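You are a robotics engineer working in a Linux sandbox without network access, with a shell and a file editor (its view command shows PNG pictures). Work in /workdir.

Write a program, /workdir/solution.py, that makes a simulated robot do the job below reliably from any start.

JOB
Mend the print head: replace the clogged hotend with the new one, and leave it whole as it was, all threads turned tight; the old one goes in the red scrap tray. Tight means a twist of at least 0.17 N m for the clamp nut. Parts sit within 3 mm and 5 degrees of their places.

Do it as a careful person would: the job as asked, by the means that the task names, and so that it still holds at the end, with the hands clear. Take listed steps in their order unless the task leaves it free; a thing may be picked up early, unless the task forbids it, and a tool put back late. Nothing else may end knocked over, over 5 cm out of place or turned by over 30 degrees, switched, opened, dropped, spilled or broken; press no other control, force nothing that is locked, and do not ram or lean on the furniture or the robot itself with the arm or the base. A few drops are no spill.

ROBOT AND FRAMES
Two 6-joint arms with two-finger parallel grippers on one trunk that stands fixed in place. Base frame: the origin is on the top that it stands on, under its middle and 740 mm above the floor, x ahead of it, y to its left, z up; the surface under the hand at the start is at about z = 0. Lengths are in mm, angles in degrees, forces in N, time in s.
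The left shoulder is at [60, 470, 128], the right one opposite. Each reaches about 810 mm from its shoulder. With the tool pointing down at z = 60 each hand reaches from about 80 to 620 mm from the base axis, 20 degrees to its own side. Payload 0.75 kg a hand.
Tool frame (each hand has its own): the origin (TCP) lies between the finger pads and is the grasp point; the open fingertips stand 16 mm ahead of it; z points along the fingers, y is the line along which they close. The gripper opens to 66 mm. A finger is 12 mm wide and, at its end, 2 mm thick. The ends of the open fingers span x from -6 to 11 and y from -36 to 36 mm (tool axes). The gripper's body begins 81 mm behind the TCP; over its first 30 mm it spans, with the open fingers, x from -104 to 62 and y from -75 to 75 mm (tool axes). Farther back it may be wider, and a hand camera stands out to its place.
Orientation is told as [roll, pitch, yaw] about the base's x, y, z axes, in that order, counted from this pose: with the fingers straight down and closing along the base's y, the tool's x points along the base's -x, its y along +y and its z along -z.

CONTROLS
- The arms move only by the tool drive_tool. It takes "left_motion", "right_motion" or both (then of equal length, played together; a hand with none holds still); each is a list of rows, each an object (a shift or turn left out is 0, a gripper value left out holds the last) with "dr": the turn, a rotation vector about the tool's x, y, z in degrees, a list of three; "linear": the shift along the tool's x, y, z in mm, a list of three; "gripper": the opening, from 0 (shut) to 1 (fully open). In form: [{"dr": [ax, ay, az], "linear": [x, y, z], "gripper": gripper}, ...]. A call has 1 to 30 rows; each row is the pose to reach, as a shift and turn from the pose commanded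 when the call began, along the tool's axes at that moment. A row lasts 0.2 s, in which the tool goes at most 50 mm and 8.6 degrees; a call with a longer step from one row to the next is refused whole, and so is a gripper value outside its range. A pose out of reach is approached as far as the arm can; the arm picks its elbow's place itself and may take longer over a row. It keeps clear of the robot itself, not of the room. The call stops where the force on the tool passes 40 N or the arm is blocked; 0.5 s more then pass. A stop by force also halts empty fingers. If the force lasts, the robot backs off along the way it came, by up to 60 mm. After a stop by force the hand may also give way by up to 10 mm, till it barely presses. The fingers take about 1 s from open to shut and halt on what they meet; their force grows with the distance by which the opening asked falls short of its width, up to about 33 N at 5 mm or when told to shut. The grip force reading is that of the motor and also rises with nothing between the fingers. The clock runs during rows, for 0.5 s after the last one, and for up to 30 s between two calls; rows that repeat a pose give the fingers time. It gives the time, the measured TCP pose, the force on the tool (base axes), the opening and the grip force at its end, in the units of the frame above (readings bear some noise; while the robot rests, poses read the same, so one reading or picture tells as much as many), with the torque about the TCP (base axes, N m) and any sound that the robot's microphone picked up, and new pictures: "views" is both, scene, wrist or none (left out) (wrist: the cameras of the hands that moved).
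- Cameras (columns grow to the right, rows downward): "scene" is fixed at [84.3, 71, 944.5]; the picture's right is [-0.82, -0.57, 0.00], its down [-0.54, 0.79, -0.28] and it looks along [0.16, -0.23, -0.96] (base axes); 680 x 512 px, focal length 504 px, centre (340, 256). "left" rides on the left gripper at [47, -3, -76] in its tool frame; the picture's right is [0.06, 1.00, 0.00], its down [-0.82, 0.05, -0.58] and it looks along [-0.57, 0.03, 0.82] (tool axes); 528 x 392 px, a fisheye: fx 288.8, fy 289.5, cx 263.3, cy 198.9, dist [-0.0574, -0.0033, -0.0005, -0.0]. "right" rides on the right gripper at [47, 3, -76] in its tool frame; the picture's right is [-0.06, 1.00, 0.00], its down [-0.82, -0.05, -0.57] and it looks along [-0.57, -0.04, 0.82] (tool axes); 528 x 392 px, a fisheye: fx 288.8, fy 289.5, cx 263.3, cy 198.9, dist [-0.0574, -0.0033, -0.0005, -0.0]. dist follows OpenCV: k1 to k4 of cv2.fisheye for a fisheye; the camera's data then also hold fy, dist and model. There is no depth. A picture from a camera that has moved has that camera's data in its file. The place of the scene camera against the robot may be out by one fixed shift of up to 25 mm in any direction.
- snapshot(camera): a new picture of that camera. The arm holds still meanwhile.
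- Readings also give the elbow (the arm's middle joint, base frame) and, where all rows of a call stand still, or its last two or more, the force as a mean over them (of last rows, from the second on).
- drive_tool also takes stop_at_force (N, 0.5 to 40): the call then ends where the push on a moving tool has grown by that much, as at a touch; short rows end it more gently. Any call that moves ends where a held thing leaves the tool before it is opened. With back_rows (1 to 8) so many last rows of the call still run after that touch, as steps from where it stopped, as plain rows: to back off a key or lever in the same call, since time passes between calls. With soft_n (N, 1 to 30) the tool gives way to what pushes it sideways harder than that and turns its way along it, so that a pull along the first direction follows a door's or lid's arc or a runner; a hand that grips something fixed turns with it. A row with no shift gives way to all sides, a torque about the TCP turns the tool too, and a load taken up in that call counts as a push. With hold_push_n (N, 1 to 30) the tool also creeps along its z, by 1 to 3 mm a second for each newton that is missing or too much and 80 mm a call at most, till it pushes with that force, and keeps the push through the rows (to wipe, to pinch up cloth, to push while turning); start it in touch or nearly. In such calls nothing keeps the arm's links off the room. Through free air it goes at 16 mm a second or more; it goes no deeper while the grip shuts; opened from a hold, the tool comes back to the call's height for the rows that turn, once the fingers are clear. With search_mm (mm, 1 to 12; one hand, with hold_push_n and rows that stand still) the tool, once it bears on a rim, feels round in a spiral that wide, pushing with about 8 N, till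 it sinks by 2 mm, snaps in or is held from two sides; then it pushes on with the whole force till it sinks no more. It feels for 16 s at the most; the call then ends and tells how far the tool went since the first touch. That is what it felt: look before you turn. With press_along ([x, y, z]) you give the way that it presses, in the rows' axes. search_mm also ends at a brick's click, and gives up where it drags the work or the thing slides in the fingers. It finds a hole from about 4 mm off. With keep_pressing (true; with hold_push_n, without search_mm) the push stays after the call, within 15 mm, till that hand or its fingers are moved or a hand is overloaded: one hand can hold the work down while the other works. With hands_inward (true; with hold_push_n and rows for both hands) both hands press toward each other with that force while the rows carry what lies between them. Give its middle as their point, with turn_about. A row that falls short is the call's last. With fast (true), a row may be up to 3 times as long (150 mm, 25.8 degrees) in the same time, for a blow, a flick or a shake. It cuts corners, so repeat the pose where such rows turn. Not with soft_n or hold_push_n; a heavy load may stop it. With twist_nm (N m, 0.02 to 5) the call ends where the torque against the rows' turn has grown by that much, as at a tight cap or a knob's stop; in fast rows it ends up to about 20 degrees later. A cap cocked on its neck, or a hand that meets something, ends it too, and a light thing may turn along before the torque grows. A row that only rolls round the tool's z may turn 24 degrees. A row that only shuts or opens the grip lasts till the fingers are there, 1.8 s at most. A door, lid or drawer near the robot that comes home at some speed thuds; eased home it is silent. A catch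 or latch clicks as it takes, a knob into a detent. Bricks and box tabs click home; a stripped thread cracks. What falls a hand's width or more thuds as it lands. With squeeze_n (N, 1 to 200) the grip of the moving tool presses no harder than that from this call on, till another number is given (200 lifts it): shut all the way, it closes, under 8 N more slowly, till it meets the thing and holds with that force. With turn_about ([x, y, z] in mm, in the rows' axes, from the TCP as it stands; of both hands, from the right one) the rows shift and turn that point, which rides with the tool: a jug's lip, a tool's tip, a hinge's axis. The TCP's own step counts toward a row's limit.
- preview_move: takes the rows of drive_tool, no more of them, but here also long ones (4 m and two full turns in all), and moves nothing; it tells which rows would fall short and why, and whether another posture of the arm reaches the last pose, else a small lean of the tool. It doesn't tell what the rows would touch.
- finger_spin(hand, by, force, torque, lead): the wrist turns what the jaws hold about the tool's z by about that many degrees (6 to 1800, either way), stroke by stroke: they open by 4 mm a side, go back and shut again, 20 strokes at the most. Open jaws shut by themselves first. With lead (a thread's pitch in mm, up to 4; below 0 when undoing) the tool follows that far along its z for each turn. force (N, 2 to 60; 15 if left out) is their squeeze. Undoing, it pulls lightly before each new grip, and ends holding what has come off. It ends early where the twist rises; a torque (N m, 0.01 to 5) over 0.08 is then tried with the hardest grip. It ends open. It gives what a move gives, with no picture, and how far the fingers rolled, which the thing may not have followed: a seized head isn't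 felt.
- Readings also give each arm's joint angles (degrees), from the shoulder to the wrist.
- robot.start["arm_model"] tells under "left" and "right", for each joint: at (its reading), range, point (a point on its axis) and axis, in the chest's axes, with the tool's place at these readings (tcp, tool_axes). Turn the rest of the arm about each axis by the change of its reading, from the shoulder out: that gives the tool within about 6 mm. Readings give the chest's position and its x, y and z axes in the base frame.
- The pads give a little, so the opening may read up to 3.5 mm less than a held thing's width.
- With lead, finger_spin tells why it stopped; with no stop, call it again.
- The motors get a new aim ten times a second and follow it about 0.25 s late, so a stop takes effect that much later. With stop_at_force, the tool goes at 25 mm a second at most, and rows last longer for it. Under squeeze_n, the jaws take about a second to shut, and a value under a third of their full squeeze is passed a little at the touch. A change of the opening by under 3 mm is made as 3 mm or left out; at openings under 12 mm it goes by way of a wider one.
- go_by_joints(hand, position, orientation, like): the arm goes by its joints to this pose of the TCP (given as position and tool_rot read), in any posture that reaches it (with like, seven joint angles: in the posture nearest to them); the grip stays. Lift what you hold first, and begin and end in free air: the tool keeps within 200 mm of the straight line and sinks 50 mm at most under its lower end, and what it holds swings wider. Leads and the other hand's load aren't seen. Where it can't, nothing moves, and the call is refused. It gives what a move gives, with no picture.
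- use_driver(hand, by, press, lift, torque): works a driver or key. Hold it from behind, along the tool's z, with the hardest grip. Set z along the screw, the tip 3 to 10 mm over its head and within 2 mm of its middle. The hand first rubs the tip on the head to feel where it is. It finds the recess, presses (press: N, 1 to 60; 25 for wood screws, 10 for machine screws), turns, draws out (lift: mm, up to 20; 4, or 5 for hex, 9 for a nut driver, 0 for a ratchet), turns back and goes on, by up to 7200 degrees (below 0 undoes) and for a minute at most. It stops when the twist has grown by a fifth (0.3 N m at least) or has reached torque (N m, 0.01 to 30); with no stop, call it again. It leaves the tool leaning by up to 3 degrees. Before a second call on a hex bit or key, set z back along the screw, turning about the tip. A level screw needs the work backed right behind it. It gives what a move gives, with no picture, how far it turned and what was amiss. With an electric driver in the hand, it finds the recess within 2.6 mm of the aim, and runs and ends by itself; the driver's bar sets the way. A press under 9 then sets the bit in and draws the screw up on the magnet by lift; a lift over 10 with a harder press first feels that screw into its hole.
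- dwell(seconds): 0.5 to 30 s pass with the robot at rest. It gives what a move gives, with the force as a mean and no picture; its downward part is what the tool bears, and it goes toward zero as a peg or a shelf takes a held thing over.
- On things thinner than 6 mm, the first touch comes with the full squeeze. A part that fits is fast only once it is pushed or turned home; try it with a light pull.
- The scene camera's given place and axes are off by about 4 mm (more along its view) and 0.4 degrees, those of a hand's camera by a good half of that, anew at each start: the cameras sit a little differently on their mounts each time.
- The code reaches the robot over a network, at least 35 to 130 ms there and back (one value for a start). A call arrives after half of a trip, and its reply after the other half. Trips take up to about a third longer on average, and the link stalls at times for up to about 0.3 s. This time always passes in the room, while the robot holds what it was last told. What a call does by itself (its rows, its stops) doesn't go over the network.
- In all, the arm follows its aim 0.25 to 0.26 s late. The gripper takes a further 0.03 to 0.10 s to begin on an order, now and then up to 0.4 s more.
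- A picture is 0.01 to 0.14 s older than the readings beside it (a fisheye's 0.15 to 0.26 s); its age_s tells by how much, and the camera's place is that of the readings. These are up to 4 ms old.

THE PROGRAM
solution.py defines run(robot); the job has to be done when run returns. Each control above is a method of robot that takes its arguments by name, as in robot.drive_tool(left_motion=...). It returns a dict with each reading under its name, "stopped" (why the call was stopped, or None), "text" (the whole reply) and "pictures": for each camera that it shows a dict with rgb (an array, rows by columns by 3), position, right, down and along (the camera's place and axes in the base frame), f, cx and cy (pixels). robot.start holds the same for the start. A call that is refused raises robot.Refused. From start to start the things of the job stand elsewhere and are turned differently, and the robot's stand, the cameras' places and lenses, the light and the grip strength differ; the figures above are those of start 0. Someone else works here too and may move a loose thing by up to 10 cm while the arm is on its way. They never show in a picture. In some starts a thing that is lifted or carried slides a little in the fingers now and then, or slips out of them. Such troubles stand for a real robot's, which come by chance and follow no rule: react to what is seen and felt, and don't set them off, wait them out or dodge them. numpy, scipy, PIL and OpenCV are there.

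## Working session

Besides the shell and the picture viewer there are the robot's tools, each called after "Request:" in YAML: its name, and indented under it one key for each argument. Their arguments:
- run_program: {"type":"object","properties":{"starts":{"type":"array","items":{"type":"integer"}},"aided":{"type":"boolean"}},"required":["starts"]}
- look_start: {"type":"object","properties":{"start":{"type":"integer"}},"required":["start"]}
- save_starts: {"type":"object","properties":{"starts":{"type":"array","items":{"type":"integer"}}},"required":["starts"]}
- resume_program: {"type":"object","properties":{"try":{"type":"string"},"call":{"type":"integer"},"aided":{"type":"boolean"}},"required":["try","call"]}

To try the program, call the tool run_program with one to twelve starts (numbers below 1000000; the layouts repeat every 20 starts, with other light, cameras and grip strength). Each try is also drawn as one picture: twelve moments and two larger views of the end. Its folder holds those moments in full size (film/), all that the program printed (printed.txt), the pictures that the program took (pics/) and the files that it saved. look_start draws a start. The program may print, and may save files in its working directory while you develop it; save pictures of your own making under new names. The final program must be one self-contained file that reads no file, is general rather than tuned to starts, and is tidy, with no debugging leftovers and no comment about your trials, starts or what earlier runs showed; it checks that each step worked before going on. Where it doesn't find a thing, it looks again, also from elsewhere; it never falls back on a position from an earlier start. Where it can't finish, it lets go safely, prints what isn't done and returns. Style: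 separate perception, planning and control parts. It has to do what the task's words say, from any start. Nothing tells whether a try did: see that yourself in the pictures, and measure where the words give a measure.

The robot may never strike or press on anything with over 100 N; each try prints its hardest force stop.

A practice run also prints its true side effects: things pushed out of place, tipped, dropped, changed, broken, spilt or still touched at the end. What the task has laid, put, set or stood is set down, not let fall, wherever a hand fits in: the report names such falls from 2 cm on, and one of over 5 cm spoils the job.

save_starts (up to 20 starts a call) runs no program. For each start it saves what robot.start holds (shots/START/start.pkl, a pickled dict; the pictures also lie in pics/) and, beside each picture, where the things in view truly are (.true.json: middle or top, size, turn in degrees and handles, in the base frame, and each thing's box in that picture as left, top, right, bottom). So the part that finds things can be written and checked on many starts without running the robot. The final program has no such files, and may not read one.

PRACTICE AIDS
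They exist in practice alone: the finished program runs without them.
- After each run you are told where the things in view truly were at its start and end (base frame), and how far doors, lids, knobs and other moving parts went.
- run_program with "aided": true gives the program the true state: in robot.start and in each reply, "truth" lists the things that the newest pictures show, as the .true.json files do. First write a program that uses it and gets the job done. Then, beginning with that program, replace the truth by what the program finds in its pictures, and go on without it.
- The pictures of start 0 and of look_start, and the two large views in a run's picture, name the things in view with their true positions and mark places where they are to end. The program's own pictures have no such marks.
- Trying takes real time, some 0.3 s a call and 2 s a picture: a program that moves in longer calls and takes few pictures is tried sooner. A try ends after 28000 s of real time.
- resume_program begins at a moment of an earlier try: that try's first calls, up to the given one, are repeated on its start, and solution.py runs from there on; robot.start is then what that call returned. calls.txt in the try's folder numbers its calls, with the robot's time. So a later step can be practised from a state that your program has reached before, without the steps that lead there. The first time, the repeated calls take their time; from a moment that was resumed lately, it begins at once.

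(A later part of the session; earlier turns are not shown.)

```bash
cd /workdir && cat src/c_parts.py && cat dev/t_322.py
```

```text
# The work frame rides on the kit: its origin lies on the table under the middle of the clamp,
# and its x runs along the hotend, toward the motor.
BOARD_TOP = 9.3
BOARD_X, BOARD_Y = (-79.8, 140.0), (-300.0, 300.0)
TRAY_FLOOR = 3.5
THREAD_END = 51.0
THREAD_PITCH = 1.0
BLOCK_WIDTH, BLOCK_END = 16.2, -25.65
MOTOR_TOP = (19.0, 3.0, 39.3)


def cradle(y):
    return [box("grey", (-44.6, -34.6), (y - 5.8, y + 5.8), (BOARD_TOP, 15.5)),
            box("grey", (-26.6, -8.8), (y - 8.7, y + 8.7), (BOARD_TOP, 13.5)),
            box("grey", (-26.6, -8.8), (y + 8.7, y + 13.8), (BOARD_TOP, 16.5)),
            box("grey", (-26.6, -8.8), (y - 13.8, y - 8.7), (BOARD_TOP, 16.5))]


def tray():
    rings = np.array([[(x, y, z) for x, y in oblong((inset - 55, 55 - inset), (inset - 65, 65 - inset), cut=4)]
                      for z, inset in ((0, 2), (0, 3.5), (22, 0), (22, 1.5))])
    walls = [Solid("red", *[[*rings[k, [i - 1, i]], *rings[k + 1, [i, i - 1]]] for k in (0, 2)]) for i in range(8)]
    return Shape([slab("red", rings[1, :, :2], (0, TRAY_FLOOR), outlined=False), *walls], spacing=3.0)


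def hotend(block, nozzle):
    sides = (-BLOCK_WIDTH / 2, BLOCK_WIDTH / 2)
    return Shape([box(block, sides, sides, (BLOCK_END, -14.6)).moved(turn(y=90)),
                  rod(nozzle, (0.7, 3.2), (-32, -29), outlined=False), rod(nozzle, 3.6, (-29, BLOCK_END)),
                  rod("steel", 11, (-10.33, 15.5)), rod("steel", 5, (15.5, 18), outlined=False),
                  rod("steel", 8.12, (18, 22.17)), rod("steel", 6.1, (22.17, 28.43)), rod("steel", 8.12, (28.43, 32.1))],
                 spacing=1.0, details=[rod("shadow", 11.02, (x, x + 1.23)) for x in -8.84 + 2.708 * np.arange(9)])


@lru_cache(maxsize=64)
def fingers(opening):
    """Both fingers, in the tool's frame."""
    solids = []
    for side in (-1, 1):
        def section(x, y, z):
            return [(x[i], side * (opening / 2 + y[j]), z) for i, j in ((0, 0), (1, 0), (1, 1), (0, 1))]
        tip, knuckle = section((-1.16, 8.55), (-0.08, 2.28), 16), section((-30, 32), (6, 29), -50)
        solids += [Solid("finger", tip, section((-21.35, 19.94), (5.61, 26.7), -40)),
                   Solid("finger", section((-21, 23), (5, 29), -37), knuckle, outlined=False),
                   Solid("finger", knuckle, section((-30, 27), (6, 29), -75), outlined=False)]
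    return Shape(solids, spacing=1.0)


GRIPPER_BODY = Shape([
    box("finger", (-24, 24), (-75, 75), (-105, -73)),
    box("finger", (20, 62), (-10, 10), (-100, -73)),
    box("finger", (-106, -30), (-27, 27), (-145, -95)),
    box("finger", (-32, 32), (-32, 32), (-250, -100)),
], spacing=15)
CARRIAGE = Shape([
    box("teal", (-52, 63), (-34, 34), (9, 15.4)),
    box("steel", (20, 62), (-21, 21), (15.3, 23.1), cut=3.9),
    box("black", (20.1, 61.9), (-20.9, 20.9), (23.1, 31.8), cut=3.9, outlined=False),
    box("steel", (20, 62), (-21, 21), (31.8, 39.2), cut=3.9),
    box("teal", (11, 20), (-12, 12), (15.3, 39.3)),
    *[post("teal", (0, y), 7, (15.3, 31)) for y in (-18, 18)],
    *[box("teal", (-2.6, 2.5), y, (15.3, top)) for y, top in (((-12, -6.2), 31), ((-6.2, 6.2), 25), ((6.2, 12), 31))],
    *[box("teal", (-34.1, -28.3), y, (15.3, top)) for y, top in (((-14, -11.3), 31), ((-11.3, 11.3), 20), ((11.3, 14), 31))],
    post("steel", (0, -18), 2.94, (31, 50.8)),
    post("steel", (0, 18), 2.88, (31, 41.1)),
    *[post("steel", (-31, y), 2.26, (15.3, 22.8)) for y in (-22.45, 22.45)],
])
CRADLES = Shape([*cradle(125), *cradle(200)])
FIXTURES = Shape([
    box("grey", (-59, 70.5), (-40.4, 40.4), (BOARD_TOP, 15.1)),
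    box("black", (-52.7, 64.7), (-34.7, 34.7), (9, 15.12), outlined=False),
    *CRADLES.solids, *CARRIAGE.solids,
])
PLANK = box("wood", BOARD_X, BOARD_Y, (0, BOARD_TOP))
GROUND = Shape([PLANK, box("grey", (-900, 900), (-900, 900), (-50, 0))], spacing=100)
BEHIND_BOARD = Shape([Solid("label", *[[(x, -600, z), (x, 600, z), (600, 600, z), (600, -600, z)]
                                       for x, z in ((160, 0), (270, 270))])], spacing=100)
POLE = np.array([(-12.0, 0.0, 85.0), (-240.0, 0.0, 800.0)])
ROBOT_STAND = Shape([
    post("grey", (0, 0), 52, (0, 60)), post("grey", (0, 0), 38, (60, 95)),
    Solid("grey", *[end + np.c_[circle(24), np.zeros(32)] for end in POLE], smooth=True),
    *[post("grey", (60, y), radius, (0, top)) for y in (-470, 470) for radius, top in ((120, 25), (90, 250))],
], spacing=100)


@dataclass(eq=False)
class Part:
    """A loose thing."""

    name: str
    shape: Shape
    colours: list                      # the material that it is spotted by, and those of its own that look like it
    patch: float                       # how many square mm of these show, roughly
    twins: list                        # the turns that leave it looking the same
    stances: list                      # the turns in which it can lie on a flat top
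    seat: np.ndarray = None            # its pose in the print head
    entry: float = 0.0                 # how far over its seat it can first meet the head
    grips: list = None                 # the tool's poses on it that suit the print head, the best first
    loose_grips: list = None           # those that serve to move it or to turn it over
    slack: tuple = (4, 4, 3, 5, 5, 6)  # how far it may be from where it is expected, along and about its axes
    sight: float = np.inf              # from how far it can be told from other things
    clarity: float = 1.0               # how well it stands out in a picture


def turns(axis, step, span=360):
    return [turn(**{axis: angle}) for angle in range(0, span, step)]


def grips(pinch, depths, leans, rolls=(0,), yaws=(0,)):
    """Tool poses whose fingertips reach past the point pinch of a part by one of the depths.

    The tool leans toward its camera, which then sees under what it holds.
    """
    return [shift(*pinch) @ turn(z=yaw) @ turn(x=roll) @ turn(y=-lean) @ FINGERS_DOWN @ shift(-3, 0, depth - 16)
            for depth, lean, roll, yaw in product(depths, leans, rolls, yaws)]


ALL_ROUND = range(0, 360, 15)
HOTEND_ROLLS = sorted(range(-40, 41, 4), key=abs)

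KIT = Part("repair kit", Shape([PLANK, box("label", (-76, -62), (-50, 50), (8, BOARD_TOP + 0.2)), *FIXTURES.solids]),
           ["teal"], 3000, [np.eye(4)], [np.eye(4)], slack=(8, 8, 3, 0.5, 0.5, 3))
TRAY = Part("scrap tray", tray(), ["red"], 14000, turns("z", 180), [np.eye(4)], slack=(8, 8, 1.5, 0.5, 0.5, 6))
SHROUD = Part("fan shroud", Shape([
    box("yellow", (-15.9, 15.9), (-27.9, 27.9), (30.2, 32.95)),
    *[box("yellow", (-15.9, 15.9), y, (0, 30.2)) for y in ((-27.9, -26.1), (26.1, 27.9))],
    *[post("yellow", (0, y), 6.15, (0.1, 30.2)) for y in (-22, 22)],
    box("black", (-14.95, 14.95), (-14.95, 14.95), (32.95, 42.95), cut=1.5),
    post("white", (0, 0), 5.85, (35, 42.97)),
], spacing=1.0), ["yellow"], 1300, turns("z", 180), turns("y", 90, 270) + [turn(x=90)],
    seat=shift(-31, 0, 15.3), entry=8.5,
    grips=grips((1, 0, 26), [8], [13, 17]), loose_grips=grips((0, 0, 20), [6], ALL_ROUND, yaws=(0, 90)))
NUT = Part("clamp nut", Shape([
    *[slab("red", circle(12.07, 6), (4.3, 14), smooth=True).moved(turn(z=angle)) for angle in (15, 45)],
    post("brass", (0, 0), 4.88, (0, 14.02)),
    post("bore", (0, 0), 3.42, (-0.02, 14.04)),
], spacing=1.0), ["red"], 500, turns("z", 30), turns("y", 90, 270),
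    seat=shift(0, -18, 45), entry=7.5,
    grips=[shift(z=19) @ FINGERS_DOWN], loose_grips=grips((0, 0, 9), [4], ALL_ROUND))
CLAMP = Part("hotend clamp", Shape([
    box("orange", (-2.6, 2.6), (-11.5, 11.5), (7, 14.15)),
    *[box("orange", (-2.6, 2.6), y, (0.5, 7)) for y in ((-12, -6.5), (6.5, 12))],
    *[post("orange", (0, y), 7.05, (0.6, 13.75)) for y in (-17.95, 17.95)],
    *[post("bore", (0, y), 3.22, (0.3, 13.8)) for y in (-17.95, 17.95)],
], spacing=1.0), ["orange"], 550, turns("z", 180), turns("y", 90, 270),
    seat=shift(0, 0, 31), entry=21.5,
    grips=grips((0, 0, 8), [4], [15]),
    loose_grips=grips((0, 0, 7), [3], ALL_ROUND) + grips((0, 18, 7), [3], [0, 20, -20], yaws=(90, 270)))
NEW = Part("new hotend", hotend("blue", "brass"), ["blue"], 280, turns("x", 90), [turn(x=roll) for roll in (0, 25, -25)],
           seat=shift(-25.1, 0, 31), entry=6.5, grips=grips((5, 0, 0), [5, 2], [5, 15], HOTEND_ROLLS[:13]),
           loose_grips=grips((2, 0, 0), [5, 2], [0, 20, -20], HOTEND_ROLLS, (0, 180)),
           slack=(4, 4, 3, 25, 5, 6))
OLD = replace(NEW, name="clogged hotend", shape=hotend("burnt", "burnt"), colours=["burnt", "steel"], patch=800,
              sight=180, clarity=0.78)
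LOOSE_THINGS = (TRAY, NEW, SHROUD, CLAMP, NUT, OLD)
exec(open('/workdir/dev/lib.py').read())
s=pickle.load(open('dev/shot322.pkl','rb')); p=s['pictures']['right']; v=View(p,colour_balance(p['rgb']))
s=pickle.load(open('shots/2/start.pkl','rb'))
tool=shift(*s['right_position']); tool[:3,:3]=Rotation.from_euler('xyz',s['right_tool_rot'],degrees=True).as_matrix(); tool=tool@FINGERS_DOWN
mount=inverse(tool)@View(s['pictures']['right']).told; v.pose=shift(-290,55)@v.told
v.mask_out(fingers(66),v.pose@inverse(mount))
B=Bench(); B.poses.update({NEW:NEW.seat,TRAY:shift(-10,-190,9.3),SHROUD:shift(80,-110,9.3),NUT:shift(0,-81,9.3)}); B.poses[OLD]=tray_spot(B)
for _ in range(2):
    f=fit_kit(v,v.pose@inverse(mount),B.things(KIT)); v.pose=inverse(f.pose)@v.pose
im=draw(v,B.things(),s=2)[::-1,::-1].copy()
for q in patches(v,NUT,B.things(NUT)):
    f=fit_at_patch(v,NUT,q,B.things(NUT)); print(len(q),v.at_height(q.mean(0),20),f and (f.merit,f.support,to_vector(f.pose)))
    for u in q: cv2.circle(im,tuple(int(2*a) for a in u),1,(255,255,0),-1)
cv2.imwrite('view/a.png',im[::-1,::-1])
```

```bash
cd /workdir && cat src/a_geometry.py src/b_shapes.py src/c_materials.py src/d_vision.py
```

```text
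"""Replace a print head's clogged hotend.

The right hand takes off shroud, nut and clamp, lays the old hotend in the scrap tray, builds the head
up again round the new one, and sets that square. The left hand holds the carriage down while the shroud
is pulled and fetches what the right cannot reach. Every pose comes from fitting the things' shapes to
the pictures.
"""

from contextlib import suppress
from dataclasses import dataclass, replace
from functools import lru_cache
from itertools import islice, product

import cv2
import numpy as np
from scipy.ndimage import binary_opening, gaussian_filter, gaussian_filter1d
from scipy.spatial.transform import Rotation

# =============================================================================
# Geometry: poses are 4 x 4 matrices, lengths in mm, angles in degrees
# =============================================================================

FINGERS_DOWN = np.diag([-1.0, 1.0, -1.0, 1.0])


def shift(x=0.0, y=0.0, z=0.0):
    pose = np.eye(4)
    pose[:3, 3] = x, y, z
    return pose


def turn(x=0.0, y=0.0, z=0.0):
    """The pose that turns by this rotation vector."""
    pose = np.eye(4)
    pose[:3, :3] = cv2.Rodrigues(np.radians([x, y, z]).astype(float))[0]
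    return pose


def inverse(pose):
    back = np.eye(4)
    back[:3, :3] = pose[:3, :3].T
    back[:3, 3] = -pose[:3, :3].T @ pose[:3, 3]
    return back


def carry(pose, points):
    return np.asarray(points, float) @ pose[:3, :3].T + pose[:3, 3]


def turn_of(pose):
    return Rotation.from_matrix(pose[:3, :3]).as_rotvec(degrees=True)


def to_vector(pose):
    return np.r_[pose[:3, 3], turn_of(pose)]


def to_pose(vector):
    return shift(*vector[:3]) @ turn(*vector[3:])


def norm(vector):
    return np.linalg.norm(vector, axis=-1)


def unit(vector):
    vector = np.asarray(vector, float)
    return vector / np.maximum(norm(vector), 1e-12)[..., None]


def wrap(angle, period=360.0):
    return (angle + period / 2) % period - period / 2


def heading(vector):
    return np.degrees(np.arctan2(vector[1], vector[0]))


def angle_between(a, b):
    return np.degrees(np.arccos(np.clip(unit(a) @ unit(b), -1, 1)))


def gap(a, b):
    """Distance and angle between two poses."""
    between = to_vector(inverse(a) @ b)
    return norm(between[:3]), norm(between[3:])


def difference(a, b):
    """The shift and turn, along and about the outer axes, that lead from pose b to pose a."""
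    return np.r_[a[:3, 3] - b[:3, 3], turn_of(a @ inverse(b))]


def at_level(pose, z):
    return shift(z=z - pose[2, 3]) @ pose


def tilt_of(pose):
    return angle_between(pose[:3, 2], (0, 0, 1))


def within(points, x, y):
    return (points[..., 0] > x[0]) & (points[..., 0] < x[1]) & (points[..., 1] > y[0]) & (points[..., 1] < y[1])

# =============================================================================
# Shapes: every thing is drawn as a few convex solids
# =============================================================================


class Solid:
    """A convex solid between two matching polygons."""

    def __init__(self, material, foot, top, smooth=False, outlined=True):
        foot, top = np.asarray(foot, float), np.asarray(top, float)
        self.material, self.smooth, self.outlined = material, smooth, outlined
        self.corners = np.vstack([foot, top])
        self.middle = self.corners.mean(0)
        self.radius = norm(self.corners - self.middle).max()
        foot_next, top_next = np.roll(foot, -1, 0), np.roll(top, -1, 0)
        normals = unit(np.vstack([np.cross(top_next - foot, top - foot_next),
                                  np.cross(foot, foot_next).sum(0), np.cross(top, top_next).sum(0)]))
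        anchors = np.vstack([(foot + foot_next + top + top_next) / 4, foot.mean(0), top.mean(0)])
        self.normals = normals * np.sign(((anchors - self.middle) * normals).sum(1))[:, None]
        self.offsets = (self.normals * anchors).sum(1)
        n = len(foot)
        side = np.arange(n)
        self.starts = np.vstack([foot, top, foot])
        self.ends = np.vstack([foot_next, top_next, top])
        self.faces = np.c_[np.r_[side, side, side], np.r_[[n] * n, [n + 1] * n, np.roll(side, 1)]]
        self.sharp = np.r_[[True] * (2 * n), [not smooth] * n]
        rings = [ring[::4] if smooth else np.vstack([ring, (ring + np.roll(ring, 1, 0)) / 2]) for ring in (foot, top)]
        self.skin = np.linspace(*rings, 6).reshape(-1, 3)

    def moved(self, pose):
        return Solid(self.material, *np.split(carry(pose, self.corners), 2), self.smooth, self.outlined)

    def hit(self, origin, rays):
        """How far each ray goes till it enters the solid, and by which face."""
        rate = rays @ self.normals.T
        rate[np.abs(rate) < 1e-9] = 1e-9
        reach = (self.offsets - self.normals @ origin) / rate
        entries = np.where(rate < 0, reach, -np.inf)
        entry = entries.max(1)
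        leave = np.where(rate > 0, reach, np.inf).min(1)
        return np.where((entry < leave) & (entry > 0), entry, np.inf), entries.argmax(1)


def slab(material, outline, z, **style):
    return Solid(material, *[[(x, y, level) for x, y in outline] for level in z], **style)


def oblong(x, y, cut=0.0):
    """A rectangle's outline; its corners may be cut off."""
    (x0, x1), (y0, y1) = x, y
    if not cut:
        return [(x0, y0), (x1, y0), (x1, y1), (x0, y1)]
    return [(x0, y0 + cut), (x0 + cut, y0), (x1 - cut, y0), (x1, y0 + cut),
            (x1, y1 - cut), (x1 - cut, y1), (x0 + cut, y1), (x0, y1 - cut)]


def box(material, x, y, z, cut=0.0, **style):
    return slab(material, oblong(x, y, cut), z, **style)


def circle(radius, sides=32):
    angles = np.arange(sides) * 2 * np.pi / sides
    return radius * np.c_[np.cos(angles), np.sin(angles)]


def post(material, middle, radius, z, **style):
    """An upright cylinder, or with two radii a cone."""
    ends = [[(x, y, level) for x, y in circle(r) + middle] for r, level in zip(np.broadcast_to(radius, 2), z)]
    return Solid(material, *ends, smooth=True, **style)


def rod(material, radius, x, **style):
    """A cylinder or cone along x."""
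    ends = [[(place, y, z) for y, z in circle(r)] for r, place in zip(np.broadcast_to(radius, 2), x)]
    return Solid(material, *ends, smooth=True, **style)


class Shape:
    """Solids, with points sampled along their edges; the details only show from close by."""

    def __init__(self, solids, spacing=1.5, details=()):
        self.solids = solids
        self.detailed = Shape(solids + details, spacing) if details else self
        self.corners = np.vstack([solid.corners for solid in solids])
        self.skin = np.vstack([solid.skin for solid in solids])
        columns = []
        for index, solid in enumerate(solids):
            if not solid.outlined:
                continue
            spans = solid.ends - solid.starts
            counts = np.clip(np.round(norm(spans) / spacing), 1, 90).astype(int)
            edge = np.repeat(np.arange(len(counts)), counts)
            part = np.concatenate([(np.arange(count) + 0.5) / count for count in counts])
            weight = np.minimum(norm(spans) / counts / spacing, 1.0)
            columns.append((solid.starts[edge] + part[:, None] * spans[edge], unit(spans)[edge],
                            solid.normals[solid.faces[edge]], solid.sharp[edge], weight[edge]))
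        self.points, self.tangents, self.sides, self.sharp, self.weights = map(np.concatenate, zip(*columns))


# =============================================================================
# The things of the job
# =============================================================================

# Each material: its tint (see tint_of) under sheen and at its deepest, the spread about that
# stretch of tints, and the least and the most of its brightest channel.
MATERIALS = {
    "anything": (0.00, 0.00, 0.01, 0.00, 1.50, 1, 400),
    "wood": (0.11, -0.23, 0.19, -0.36, 0.09, 25, 300),
    "mat": (-0.25, -0.15, -0.50, -0.21, 0.09, 8, 200),
    "label": (0.04, -0.12, 0.05, -0.16, 0.07, 60, 300),
    "grey": (-0.02, 0.03, 0.04, -0.07, 0.11, 10, 220),
    "steel": (0.00, 0.00, 0.06, -0.12, 0.20, 10, 300),
    "white": (0.00, -0.02, 0.02, -0.07, 0.08, 70, 300),
    "black": (0.00, 0.00, 0.06, -0.10, 0.16, 1, 90),
    "shadow": (0.00, 0.00, 0.20, -0.25, 0.20, 1, 30),
    "finger": (0.00, 0.00, 0.08, -0.12, 0.18, 1, 75),
    "burnt": (0.05, -0.03, 0.16, -0.12, 0.18, 1, 100),
    "teal": (-0.32, 0.00, -0.95, 0.08, 0.12, 8, 220),
    "yellow": (0.14, -0.58, 0.19, -1.35, 0.13, 18, 300),
    "orange": (0.44, -0.28, 0.74, -0.80, 0.16, 15, 300),
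    "bore": (0.20, -0.10, 0.70, -0.60, 0.22, 1, 60),
    "red": (0.65, -0.06, 1.25, -0.22, 0.19, 15, 300),
    "brass": (0.15, -0.40, 0.28, -0.90, 0.22, 8, 300),
    "blue": (-0.18, 0.36, -0.65, 0.64, 0.15, 12, 300),
}

# =============================================================================
# Perception: pictures, colours, and fitting shapes to edges
# =============================================================================

MATERIAL_NAMES = list(MATERIALS)
MATERIAL_TABLE = np.array(list(MATERIALS.values()), float)
ANYTHING = MATERIAL_NAMES.index("anything")


def tint_of(rgb):
    """Red against green, blue against green, and brightness, all as logarithms."""
    logs = np.log(np.maximum(rgb, 0) + 10.0)
    return np.stack([logs[..., 0] - logs[..., 1], logs[..., 2] - logs[..., 1], logs.max(-1)], -1)


def likeness(rgb, material):
    """How well colours go with materials (0 to 1), whatever shade lies on them."""
    table, tint = MATERIAL_TABLE[material], tint_of(rgb)
    from_pale, stretch = tint[..., :2] - table[..., :2], table[..., 2:4] - table[..., :2]
    depth = np.clip((from_pale * stretch).sum(-1) / (stretch ** 2).sum(-1), 0, 1)
    shade = tint[..., 2] - np.clip(tint[..., 2], np.log(table[..., 5] + 10), np.log(table[..., 6] + 10))
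    off = (norm(from_pale - depth[..., None] * stretch) / table[..., 4]) ** 2 + (shade / 0.35) ** 2
    return 1 / (1 + off / 3) ** 2


class View:
    """One picture, with its lens and the pose of its camera."""

    def __init__(self, picture, balance=(1.0, 1.0, 1.0)):
        self.rgb = picture["rgb"].astype(np.float32) * np.float32(balance)
        self.focal = np.array([picture["f"], picture.get("fy", picture["f"])])
        self.centre = np.array([picture["cx"], picture["cy"]])
        self.dist = picture.get("dist") if picture.get("model") == "fisheye" else None
        self.told = shift(*picture["position"])
        axes = np.c_[picture["right"], picture["down"], picture["along"]]
        self.told[:3, :3] = Rotation.from_matrix(axes).as_matrix()
        self.pose = self.told.copy()
        self.clear = np.ones(self.rgb.shape[:2], bool)

    def _stretch(self, angle):
        return 1 + sum(k * angle ** (2 * i + 2) for i, k in enumerate(self.dist))

    def project(self, local):
        """Pixels of points given in the camera's frame."""
        if self.dist is None:
            return local[..., :2] / np.maximum(local[..., 2:], 1e-6) * self.focal + self.centre
        radius = np.maximum(norm(local[..., :2]), 1e-9)
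        angle = np.arctan2(radius, local[..., 2])
        return local[..., :2] * (angle * self._stretch(angle) / radius)[..., None] * self.focal + self.centre

    def rays(self, pixels):
        """Unit rays of pixels, in the camera's frame."""
        flat = (np.asarray(pixels, float) - self.centre) / self.focal
        if self.dist is None:
            return unit(np.concatenate([flat, np.ones_like(flat[..., :1])], -1))
        radius = angle = np.maximum(norm(flat), 1e-9)
        for _ in range(7):
            angle = radius / self._stretch(angle)
        return np.concatenate([flat * (np.sin(angle) / radius)[..., None], np.cos(angle)[..., None]], -1)

    def pixels(self, points):
        return self.project(carry(inverse(self.pose), points))

    def at_height(self, pixels, z):
        """Where the rays of pixels meet the level z."""
        rays = self.rays(pixels) @ self.pose[:3, :3].T
        return self.pose[:3, 3] + rays * (z - self.pose[2, 3]) / np.minimum(rays[..., 2:], -1e-3)

    def shows(self, pixels, margin=4):
        rows, columns = self.clear.shape
        u, v = pixels[..., 0], pixels[..., 1]
        inside = (u > margin) & (u < columns - 1 - margin) & (v > margin) & (v < rows - 1 - margin)
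        if self.dist is not None:
            inside &= norm((pixels - self.centre) / self.focal) < 0.92
        return inside & self.clear[np.clip(v, 0, rows - 1).astype(int), np.clip(u, 0, columns - 1).astype(int)]

    def mask_out(self, shape, pose):
        """Leave aside the pixels that this shape covers."""
        covered = np.zeros(self.clear.shape, np.uint8)
        for solid in shape.solids:
            points = np.linspace(solid.corners[:, None], solid.corners[None], 7).reshape(-1, 3)
            outline = cv2.convexHull(self.pixels(carry(pose, points)).round().astype(np.int32))
            cv2.fillConvexPoly(covered, outline, 1)
        self.clear &= cv2.dilate(covered, np.ones((5, 5), np.uint8)) == 0

    def colours(self, pixels):
        grid = pixels.reshape(len(pixels), -1, 2).astype(np.float32)
        found = cv2.remap(self.rgb, grid, None, cv2.INTER_LINEAR, borderMode=cv2.BORDER_REPLICATE)
        return found.reshape(pixels.shape[:-1] + (3,))

    def cast(self, pixels, things):
        """Distance, material and normal of what each pixel should show of things, as (shape, pose)."""
        rays = self.rays(pixels)
        distance = np.full(len(rays), np.inf)
        material, normal = np.full(len(rays), ANYTHING), np.zeros((len(rays), 3))
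        for shape, pose in things:
            camera = inverse(pose) @ self.pose
            origin, local = camera[:3, 3], rays @ camera[:3, :3].T
            for solid in shape.solids:
                toward = solid.middle - origin
                near = np.flatnonzero(toward @ toward - (local @ toward) ** 2 < solid.radius ** 2)
                if len(near):
                    reach, entered = solid.hit(origin, local[near])
                    nearer = reach < distance[near]
                    near = near[nearer]
                    distance[near], normal[near] = reach[nearer], solid.normals[entered[nearer]] @ pose[:3, :3].T
                    material[near] = MATERIAL_NAMES.index(solid.material)
        return distance, material, normal


class Edges:
    """A shape's visible edge points in one view, each with the picture's edges that it may belong to."""

    STEP = 0.5

    def __init__(self, view, shape, pose, others, reach):
        self.view = view
        local = inverse(view.pose) @ pose
        if reach <= 3 and view.focal[0] / norm(local[:3, 3]) > 1.5:
            shape = shape.detailed
        facing = np.einsum("nij,nj->ni", shape.sides, inverse(local)[:3, 3] - shape.points) > 0
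        index = np.flatnonzero((facing[:, 0] != facing[:, 1]) | (shape.sharp & facing[:, 0]))
        points = carry(local, shape.points[index])
        pixels = view.project(points)
        keep = view.shows(pixels) & (points[:, 2] > 5)
        index, points, pixels = index[keep], points[keep], pixels[keep]
        things = [(shape, pose)] + list(others)
        keep = view.cast(pixels, things)[0] > norm(points) - 0.6
        index, points, pixels = index[keep], points[keep], pixels[keep]
        along = view.project(points + 0.1 * shape.tangents[index] @ local[:3, :3].T) - pixels
        self.index, self.points, self.pixels = index, shape.points[index], pixels
        self.across = unit(along) @ np.array([[0.0, 1.0], [-1.0, 0.0]])
        if not len(index):
            self.weights, self.places, self.merits = np.zeros(0), np.zeros((0, 1)), np.zeros((0, 1))
            return
        beside = pixels + np.array([-2.2, -0.5, 0.5, 2.2])[:, None, None] * self.across
        _, material, normal = (np.split(found, 4) for found in view.cast(beside.reshape(-1, 2), things))
        alone = np.where((material[0] == material[1]) & (material[2] == material[3]), 1.0, 0.25)
        distinct = np.where(material[1] != material[2], 1.0, np.where(norm(normal[1] - normal[2]) > 0.5, 0.3, 0.02))
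        self.weights = shape.weights[index] * np.minimum(norm(along) * 5, 1.0) * alone * distinct
        self._search(unit(along), material[1], material[2], reach)

    def _search(self, along, before, after, reach):
        """Find the steps in colour across each edge point and rate them."""
        steps = np.arange(-reach - 3, reach + 3.01, self.STEP)
        lines = (self.pixels[:, None, None] + steps[:, None, None] * self.across[:, None, None]
                 + np.array([-1.5, -0.5, 0.5, 1.5])[:, None] * along[:, None, None])
        profile = self.view.colours(lines).mean(2)
        smooth = gaussian_filter1d(profile, 1.0, axis=1)
        slope = norm(gaussian_filter1d(profile, 1.2, axis=1, order=1))
        left, middle, right = slope[:, 3:-5], slope[:, 4:-4], slope[:, 5:-3]
        peak = (middle > left) & (middle >= right)
        places = steps[4:-4] + self.STEP * np.clip((right - left) / (4 * middle - 2 * left - 2 * right + 1e-6), -1, 1)
        contrast = middle / np.sqrt(smooth[:, 4:-4].mean(-1) + 25)
        match = likeness(smooth[:, :-8], before[:, None]) * likeness(smooth[:, 8:], after[:, None])
        merits = peak * contrast ** 2 / (contrast ** 2 + 0.3 ** 2) * (0.03 + 0.97 * np.sqrt(match))
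        merits *= self.view.shows(lines[:, 4:-4, 1], 1)
        best = np.argsort(-merits, 1)[:, :5]
        self.places, self.merits = np.take_along_axis(places, best, 1), np.take_along_axis(merits, best, 1)

    def moved(self, pose):
        """How far each point lies across its edge from where it was sampled, with the shape at this pose."""
        return ((self.view.pixels(carry(pose, self.points)) - self.pixels) * self.across).sum(1)

    def pulls(self, moved, blur):
        """Each point's distance to its likeliest edge, and how much that counts."""
        misses = self.places - moved[:, None]
        votes = self.merits / (1 + (misses / blur) ** 2) ** 2
        best = np.arange(len(votes)), votes.argmax(1)
        return misses[best], votes[best] * self.weights


class Fit:
    """The pose at which a shape's edges lie best on those of the views.

    slack is how far the pose may be from the guess, along and about the axes of the pivot.
    score is the share of the expected edges that were found, support their number, and
    spread the covariance that is left along and about the pivot's axes.
    """

    def __init__(self, views, shape, guess, slack, others=(), reaches=(10, 4), pivot=None, start=None):
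        pivot = guess if pivot is None else pivot
        mount = inverse(pivot) @ guess
        prior = np.diag(1 / np.square(np.asarray(slack, float)))
        state = np.zeros(6) if start is None else to_vector(inverse(pivot) @ start @ inverse(mount))

        def posed(vector):
            return pivot @ to_pose(vector) @ mount

        def moved(vector):
            return [edges.moved(posed(vector)) for edges in self.edges]

        for reach in reaches:
            self.edges = [Edges(view, shape, posed(state), others, reach) for view in views]
            rates = np.stack([np.concatenate(moved(state + 0.01 * axis)) for axis in np.eye(6)], 1) / 0.01
            for blur in np.geomspace(reach, 1.5, 8):
                pulls = [edges.pulls(offsets, blur) for edges, offsets in zip(self.edges, moved(state))]
                misses, votes = map(np.concatenate, zip(*pulls))
                weighted = rates.T * votes / blur ** 2
                sureness = weighted @ rates + prior
                state = state + np.linalg.solve(sureness, weighted @ misses - prior @ state)
        self.pose, self.state, self.misses, self.votes = posed(state), state, misses, votes
        self.support = votes.sum()
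        self.score = self.support / (sum(edges.weights.sum() for edges in self.edges) + 3)
        self.spread = np.linalg.inv(sureness)
```

```bash
cd /workdir && cat src/h_job.py
```

```text
# =============================================================================
# Control: finding, taking and putting things
# =============================================================================


class Handling:
    """Both hands at the bench."""

    def __init__(self, robot):
        self.robot, self.bench = robot, Bench()
        self.right, self.left = Hand(robot, "right", self.bench), Hand(robot, "left", self.bench)
        self.hands = {"right": self.right, "left": self.left}
        self.models = {side: hand.model for side, hand in self.hands.items()}
        self.move = self.kit_pose = None

    def survey(self):
        """With the hands out of the way, find the kit and the loose things in the scene camera's picture."""
        self.left.rest()
        self.right.rest()
        picture = self.robot.snapshot(camera="scene")["pictures"]["scene"]
        view = View(picture, colour_balance(picture["rgb"]))
        kit = sighting(view, self.bench.kit_as_built(), self.kit_pose, KIT.slack, [])
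        if not kit:
            raise Setback("the repair kit is not in the scene camera's picture")
        self.kit_pose = kit.pose
        for model in self.models.values():
            model.place_kit(shift(*kit.pose[:2, 3]) @ turn(z=heading(kit.pose[:3, 0])))
        view.pose = inverse(kit.pose) @ view.pose
        keep_scene(picture, view)  #DEV
        for part in LOOSE_THINGS:
            if part is TRAY or self.bench.whereabouts(part) == "bench" or part not in (*self.bench.poses, *self.bench.lost):
                if part.sight > view.pose[2, 3]:
                    self.spot(view, part)

    def spot(self, view, part, slack=None):
        """Look for the part where it was and, in doubt, in the whole view; tell whether it was seen."""
        others = self.bench.things(part) + [(ROBOT_STAND, inverse(self.right.model.frame))]
        guess = self.bench.poses.get(part)
        fit = sighting(view, part, guess, slack or part.slack, others, doubted=part in self.bench.lost)
        if fit:
            self.bench.poses[part] = fit.pose if guess is None else nearest_twin(part, fit.pose, guess)
            dbg("  spot", part.name, fit.merit, fit.support, to_vector(self.bench.poses[part]))  #DEV
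            keep_fit(part, fit)  #DEV
        else: dbg("  NOT SPOTTED", part.name)  #DEV
        return bool(fit)

    def confirm(self, hand, part):
        """See from the hand how the part lies; forget its place if it is not there."""
        expected = self.bench.whereabouts(part)
        if not self.spot(hand.look(), part):
            self.bench.lose(part, self.bench.poses[part])
        if self.bench.whereabouts(part) != expected:
            raise Setback(f"the {part.name} is not where it was expected")

    def use(self, side):
        """Make the other hand give way, and bring this one to the kit."""
        hand, other = (self.right, self.left) if side == "right" else (self.left, self.right)
        if not self.bench.helping_hand:
            other.rest()
        if hand.resting:
            hand.arrive()
        return hand

    def find(self, part):
        """Where the part's place is not known, look for it with each hand's camera, from where it was last outward."""
        last = self.bench.lost.get(part, np.eye(4))[:2, 3]
        places = [last - (10, 0), last + (-50, 25), last + (20, -25), *product((-200, -100, 0, 80), range(-300, 301, 150))]
        for hand, place in product(self.hands.values(), sorted(places, key=lambda place: norm(place - last))):
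            if part in self.bench.poses:
                return
            goal = shift(*place, 90 if norm(place) < 130 else 75) @ FINGERS_DOWN
            if place[1] * hand.outward > -160 and hand.model.reaches(goal):
                self.use(hand.side)
                with suppress(Setback):
                    hand.travel(goal)
                self.spot(hand.look(), part)
        if part not in self.bench.poses:
            raise Setback(f"the {part.name} is nowhere to be seen")

    def reach(self, part, plan):
        """Bring open fingers round the part, planning the move anew from each closer look; give the hand."""
        move = plan(self.models, self.bench, part)
        for _ in range(5):
            if not move:
                self.bench.lose(part, self.bench.poses[part])
                raise Setback(f"no hand can get at the {part.name}")
            hand = self.use(move.side)
            dbg("reach", part.name, move.side, to_vector(move.pose @ move.grip @ FINGERS_DOWN), "to", to_vector(move.target @ move.grip @ FINGERS_DOWN))  #DEV
            hand.set_fingers(66)
            hand.travel(viewpoint(move.pose @ move.grip))
            self.confirm(hand, part)
            earlier, move = move, plan(self.models, self.bench, part)
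            if not move and gap(self.bench.poses[part], earlier.pose)[0] < 4:
                move = replace(earlier, pose=nearest_twin(part, self.bench.poses[part], earlier.pose))
            if move and move.side == earlier.side and gap(move.pose, earlier.pose)[0] < 10:
                break
        else:
            raise Setback(f"the {part.name} does not stay where it is seen")
        hand.set_fingers(opening_for(part, move.grip))
        hand.travel(move.pose @ move.grip @ STAND_OFF)
        self.spot(hand.look(), part, (1.5, 1.5, 1.5, 2, 2, 2))
        pose = nearest_twin(part, self.bench.poses[part], move.pose)
        if gap(pose, move.pose)[0] > 8:
            raise Setback(f"the {part.name} has moved")
        hand.settle(pose @ move.grip @ shift(z=-24), across=1.2, height=3, angle=1.5)
        hand.go(pose @ move.grip @ shift(z=-1), step=8)
        hand.settle(pose @ move.grip, across=0.6, height=1.0, tries=6)
        self.move = replace(move, pose=pose)
        return hand

    def grasp(self, part, plan):
        hand = self.reach(part, plan)
        hand.close_on(part, self.move.pose)
        return hand

    def set_down(self, hand, target):
        """Set what the hand holds down on the target below it, let go, and see where it lies."""
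        hand.go(shift(z=6) @ target @ hand.grip, step=10)
        hand.settle(shift(z=5) @ target @ hand.grip, across=2, height=1.5, tries=4)
        hand.lower(target @ hand.grip, beyond=12)
        self.release(hand)

    def release(self, hand):
        hand.check_hold()
        part = hand.held
        hand.let_go()
        hand.withdraw()
        self.confirm(hand, part)

    def park(self, hand, first):
        """Stand what the hand holds on the first spot, or on the next one that is seen to be free."""
        part, stance = hand.held, turn(*turn_of(first))
        taken = []
        for spot in [first] + free_spots(self.right.model, self.bench, part, stance, first[:2, 3]):
            if any(gap(spot, other)[0] < 45 for other in taken):
                continue
            if room_for_hand(hand.model, self.bench, part, shift(z=1.5) @ spot, hand.grip) < 8:
                continue
            hand.travel(shift(z=35) @ spot @ hand.grip @ shift(x=25))
            view = hand.look_at_load()
            if is_bare(view, part, spot, self.bench.things(KIT) + [(part.shape, hand.load_pose)]):
                hand.travel(shift(z=25) @ spot @ hand.grip)
                return self.set_down(hand, spot)
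            dbg("  spot taken", spot[:3, 3])  #DEV
            taken.append(spot)
        raise Setback(f"there is no free spot for the {part.name}")

    def clear_hands(self):
        """Put down whatever the hands still hold, and take them out of the way."""
        for hand in self.hands.values():
            with suppress(Setback):
                hand.check_hold()
                if hand.held and not is_mounted(hand.held, hand.load_pose):
                    self.park(hand, self.move.pose if self.move.target is hand.held.seat else self.move.target)
            with suppress(Setback):
                hand.check_hold()
                if hand.held:
                    hand.lower(hand.pose, beyond=hand.pose[2, 3])
            with suppress(Setback):
                if hand.held:
                    hand.let_go()
                hand.rest()


# =============================================================================
# Control: the repair
# =============================================================================

WRIST_STROKE, BLOCK_STROKE = 165.0, 12.0            # degrees to either side
STROKE_RISE = THREAD_PITCH * WRIST_STROKE / 180
NUT_PAD = (0.0, 0.0, 12.0)
TIGHT, TIGHT_AIM = 0.20, 0.27                       # N m; the job asks for 0.17 at least
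SQUARE, SQUARE_AIM = 3.5, 2.5                       # degrees of the hotend's roll; the job allows 5
MOST_SETBACKS, MOST_TASKS = 15, 40


class Repair(Handling):
    """Does the tasks that are left one by one; after a setback it surveys the bench anew."""

    def carry_out(self):
        actions = {"take off": self.take_off, "scrap": self.scrap, "fit": self.fit, "square up": self.square_up}
        setbacks, surveyed = 0, False
        for _ in range(MOST_TASKS):
            try:
                if not surveyed or not tasks_left(self.bench):
                    self.survey()
                    surveyed = True
                for part in LOOSE_THINGS:
                    self.find(part)
                if not tasks_left(self.bench):
                    break
                action, part = tasks_left(self.bench)[0]
                save_state(self, _); dbg("== TASK", action, part.name)  #DEV
                actions[action](part)
            except Setback as setback:
                print(f"Setback: {setback}.")
                dbg("SETBACK", setback)  #DEV
                setbacks, surveyed = setbacks + 1, False
                self.clear_hands()
                if setbacks >= MOST_SETBACKS:
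                    break
        self.clear_hands()

    def take_off(self, part):
        mounted = is_mounted(part, self.bench.poses[part])
        self.bench.fastened.discard(part)
        if mounted and part is SHROUD:
            self.pull_shroud()
        elif mounted and part is NUT:
            self.unscrew_nut()
        else:
            self.grasp(part, plan_removal)
        hand = self.hands[self.move.side]
        hand.lift(max(part.entry + 8, 15))
        self.park(hand, self.move.target)

    def pull_shroud(self):
        """Pull the shroud off its pegs, while the shut left fingers press on the motor from the side."""
        left, right, tip = self.use("left"), self.right, (3.7, 0, 16)
        press = shift(*MOTOR_TOP) @ turn(z=45) @ turn(y=48) @ turn(z=-45) @ FINGERS_DOWN @ inverse(shift(*tip))
        aside, near = shift(20, 60, 70) @ press, shift(8, 8, 30) @ press
        left.go(aside)
        left.set_fingers(0)
        try:
            self.bench.helping_hand = [(GRIPPER_BODY, press), (fingers(0), press)]
            left.go(near)
            left.look()
            left.go(shift(z=14) @ press, step=10)
            left.look()
            left.settle(shift(z=11) @ press, tip, across=1, height=1.5, tries=5)
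            if not 0 < left.lower(press, 6, tip) < 8:
                raise Setback("the left fingers did not come down on the motor")
            for force in (9, 18, 26):
                left.push(left.pose, force, tip)
            self.grasp(SHROUD, plan_unmounting)
            start = right.pose
            for force in range(4, 35, 3):
                right.push(start, -force)
                if right.height_over(start) > SHROUD.entry - 2:
                    break
            else:
                right.relax()
                raise Setback("the fan shroud does not come off")
            right.go(shift(z=16) @ start, free=False)
        finally:
            self.bench.helping_hand = []
            left.relax()
            left.go(near, aside, step=15)
            left.rest()

    def grip_nut(self, wrist):
        """With the open fingers round the nut, wind the wrist to this angle and grip; give the nut's level."""
        hand = self.right
        hand.roll(wrist)
        self.spot(hand.look(), NUT, (0.3, 0.3, 1.5, 1, 1, 10))
        if not is_mounted(NUT, self.bench.poses[NUT]):
            raise Setback("the clamp nut is not on its stud")
        nut = at_level(NUT.seat, self.bench.poses[NUT][2, 3]) @ turn(z=heading(-hand.pose[:3, 0]))
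        hand.settle(nut @ NUT.grips[0], NUT_PAD, across=0.5, tries=6)
        hand.close_on(NUT, nut)
        return nut[2, 3]

    def unscrew_nut(self):
        hand, levels = self.reach(NUT, plan_unmounting), np.zeros(0)
        for _ in range(12):
            levels = np.append(levels[-2:], self.grip_nut(WRIST_STROKE)) + STROKE_RISE
            if len(levels) == 1:
                hand.push(hand.pose, 10, NUT_PAD)
                hand.roll(WRIST_STROKE - 50, step=6)
                hand.relax()
            hand.roll(-WRIST_STROKE, STROKE_RISE)
            if np.median(levels) > THREAD_END + 0.3:
                on_stud = hand.pose
                hand.go(shift(z=4.5) @ on_stud, step=2, free=False)
                hand.look_at_load()
                dbg("nut level", hand.load_pose[2, 3], hand.height_over(on_stud), hand.force)  #DEV
                if hand.load_pose[2, 3] > THREAD_END + 1.7:
                    return
                hand.lower(on_stud, 1, NUT_PAD)
            hand.let_go()
        raise Setback("the clamp nut does not come off")

    def scrap(self, part):
        hand = self.fetch(part, plan_scrapping)
        hand.travel(shift(z=50) @ tray_spot(self.bench) @ hand.grip @ shift(x=40))
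        if not self.spot(hand.look_at_load(), TRAY):
            raise Setback("the scrap tray is not where it was seen")
        hand.travel(shift(z=30) @ tray_spot(self.bench) @ hand.grip)
        self.set_down(hand, tray_spot(self.bench))

    def fetch(self, part, plan):
        """Lift the part in a grip that suits the plan; where there is none, lay the part handier first."""
        def plan_or_relay(*state):
            return plan(*state) or plan_relaying(*state)

        for _ in range(5):
            hand = self.grasp(part, plan_or_relay)
            hand.lift(25)
            if not self.move.interim:
                return hand
            self.park(hand, self.move.target)
        raise Setback(f"the {part.name} does not come to lie handily")

    def fit(self, part):
        self.bench.squared = False
        if part is NUT:
            return self.fit_nut()
        hand = self.fetch(part, plan_fitting)
        hand.sounds.clear()
        self.insert(part, 3.5 if part is SHROUD else 1.5)
        if part is SHROUD:
            self.press_home(part)
        self.release(hand)
        dbg("FITTED", part.name, difference(self.bench.poses[part], seat_for(part, self.bench.poses[part])))  #DEV

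    def insert(self, part, depth):
        """Lower the part in the right hand toward its seat, till it is less than depth above it."""
        hand = self.right
        hand.travel(shift(z=part.entry + 6) @ seat_for(part, hand.load_pose if part is NUT else part.seat) @ hand.grip)
        for offset in ((0, 0), (0, 0), (-0.5, 0), (0.5, 0), (0, 0.7), (0, -0.7), (-1, 0), (1, 0)):
            for height, across in ((4, 1.0), (2.5, 0.4)):
                if not hand.look_at_load().sees_kit:
                    raise Setback("the print head is not made out")
                if not suits_seat(hand.model, self.bench, part, hand.grip):
                    raise Setback(f"the {part.name} has slid too far in the fingers")
                goal, middle = shift(*offset) @ seat_for(part, hand.load_pose) @ hand.grip, inverse(hand.grip)[:3, 3]
                hand.settle(shift(z=part.entry + height) @ goal, middle, across, height=1.2)
            hand.lower(goal, 4, middle)
            hand.look_at_load()
            dbg("inserted", part.name, hand.height_over(goal), difference(hand.load_pose, seat_for(part, hand.load_pose)))  #DEV
            if (hand.height_over(goal) + hand.load_pose[2, 3] - part.seat[2, 3]) / 2 < depth:
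                return
            hand.lift(part.entry + 4 - hand.height_over(goal))
        raise Setback(f"the {part.name} does not go into its place")

    def press_home(self, part):
        """Press harder and harder till the part is heard to snap in."""
        hand = self.right
        for force in range(8, 38, 4):
            hand.push(seat_for(part, hand.load_pose) @ hand.grip, force, inverse(hand.grip)[:3, 3])
            if any("snap" in sound or "click" in sound for sound in hand.sounds):
                return self.bench.fastened.add(part)
        raise Setback(f"the {part.name} does not snap in")

    def fit_nut(self):
        """Start the nut on its stud, unless it is there already, and turn it down till it is tight."""
        hand = self.right
        if is_mounted(NUT, self.bench.poses[NUT]):
            self.reach(NUT, plan_fitting)
            self.grip_nut(-WRIST_STROKE)
        else:
            self.fetch(NUT, plan_fitting)
            hand.travel(shift(z=20) @ NUT.seat @ hand.grip)
            hand.roll(-WRIST_STROKE + 3, step=8)
            self.insert(NUT, NUT.entry - 0.5)
        for _ in range(12):
            hand.push(hand.pose, 5, NUT_PAD)
            hand.roll(WRIST_STROKE, -STROKE_RISE, step=8, twist_nm=0.1)
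            dbg("   stroke", hand.joints[5], hand.torque, hand.force)  #DEV
            if hand.joints[5] < WRIST_STROKE - 30:
                hand.push(hand.pose, 10, NUT_PAD)
                if hand.twist(hand.joints[5] + 30, TIGHT_AIM) > TIGHT:
                    break
            hand.let_go()
            self.grip_nut(-WRIST_STROKE)
        else:
            self.release(hand)
            return self.take_off(NUT)
        self.bench.fastened.add(NUT)
        self.release(hand)
        if not self.bench.is_home(NUT):
            self.take_off(NUT)

    def square_up(self, part):
        """The clamp leaves the hotend free to roll, so its block is set square last of all."""
        hand = self.use("right")
        hand.set_fingers(BLOCK_WIDTH + 11)
        hand.travel(block_grip(0) @ STAND_OFF)
        try:
            for _ in range(6):
                roll = self.see_roll()
                if abs(roll) < SQUARE_AIM:
                    break
                first = np.clip(roll, -BLOCK_STROKE, BLOCK_STROKE)
                self.roll_block(first, np.clip(first - roll, -BLOCK_STROKE, BLOCK_STROKE))
        finally:
            hand.go(hand.pose @ STAND_OFF, step=8)
        if abs(self.see_roll()) > SQUARE:
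            raise Setback(f"the {part.name} does not stay square")
        self.bench.squared = True

    def see_roll(self):
        view = self.right.look()
        if not view.sees_kit:
            raise Setback("the print head is not made out")
        dbg("ROLL", hotend_roll(view), TILT(self.right))  #DEV
        return hotend_roll(view)

    def roll_block(self, first, last):
        """Pinch the block with the hand rolled by first, roll on to last, and let go."""
        hand = self.right
        hand.go(block_grip(first) @ shift(z=-14), step=8)
        hand.look()
        hand.settle(block_grip(first) @ shift(z=-13), across=0.8, height=1.5, angle=1.5)
        hand.go(block_grip(first) @ shift(z=-1), step=6)
        hand.settle(block_grip(first), across=0.6, height=1.0, tries=6)
        try:
            hand.set_fingers(BLOCK_WIDTH - 3)
            for roll in np.linspace(first, last, int(abs(first - last) / 4) + 2)[1:]:
                hand.go(block_grip(roll), free=False)
                dbg("   rolled", roll, difference(hand.pose, block_grip(roll)), hand.opening, hand.force)  #DEV
            hand.settle(block_grip(last), across=1.0, height=1.0, tries=4)
        finally:
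            hand.relax()
            hand.set_fingers(BLOCK_WIDTH + 11)


def run(robot):
    trace("start", start=robot.start)  #DEV
    repair = Repair(robot)
    repair.carry_out()
    left = [f"{action} the {part.name}" for action, part in tasks_left(repair.bench)]
    print("Not done: " + ", ".join(left) + "." if left else "The print head is mended.")
```

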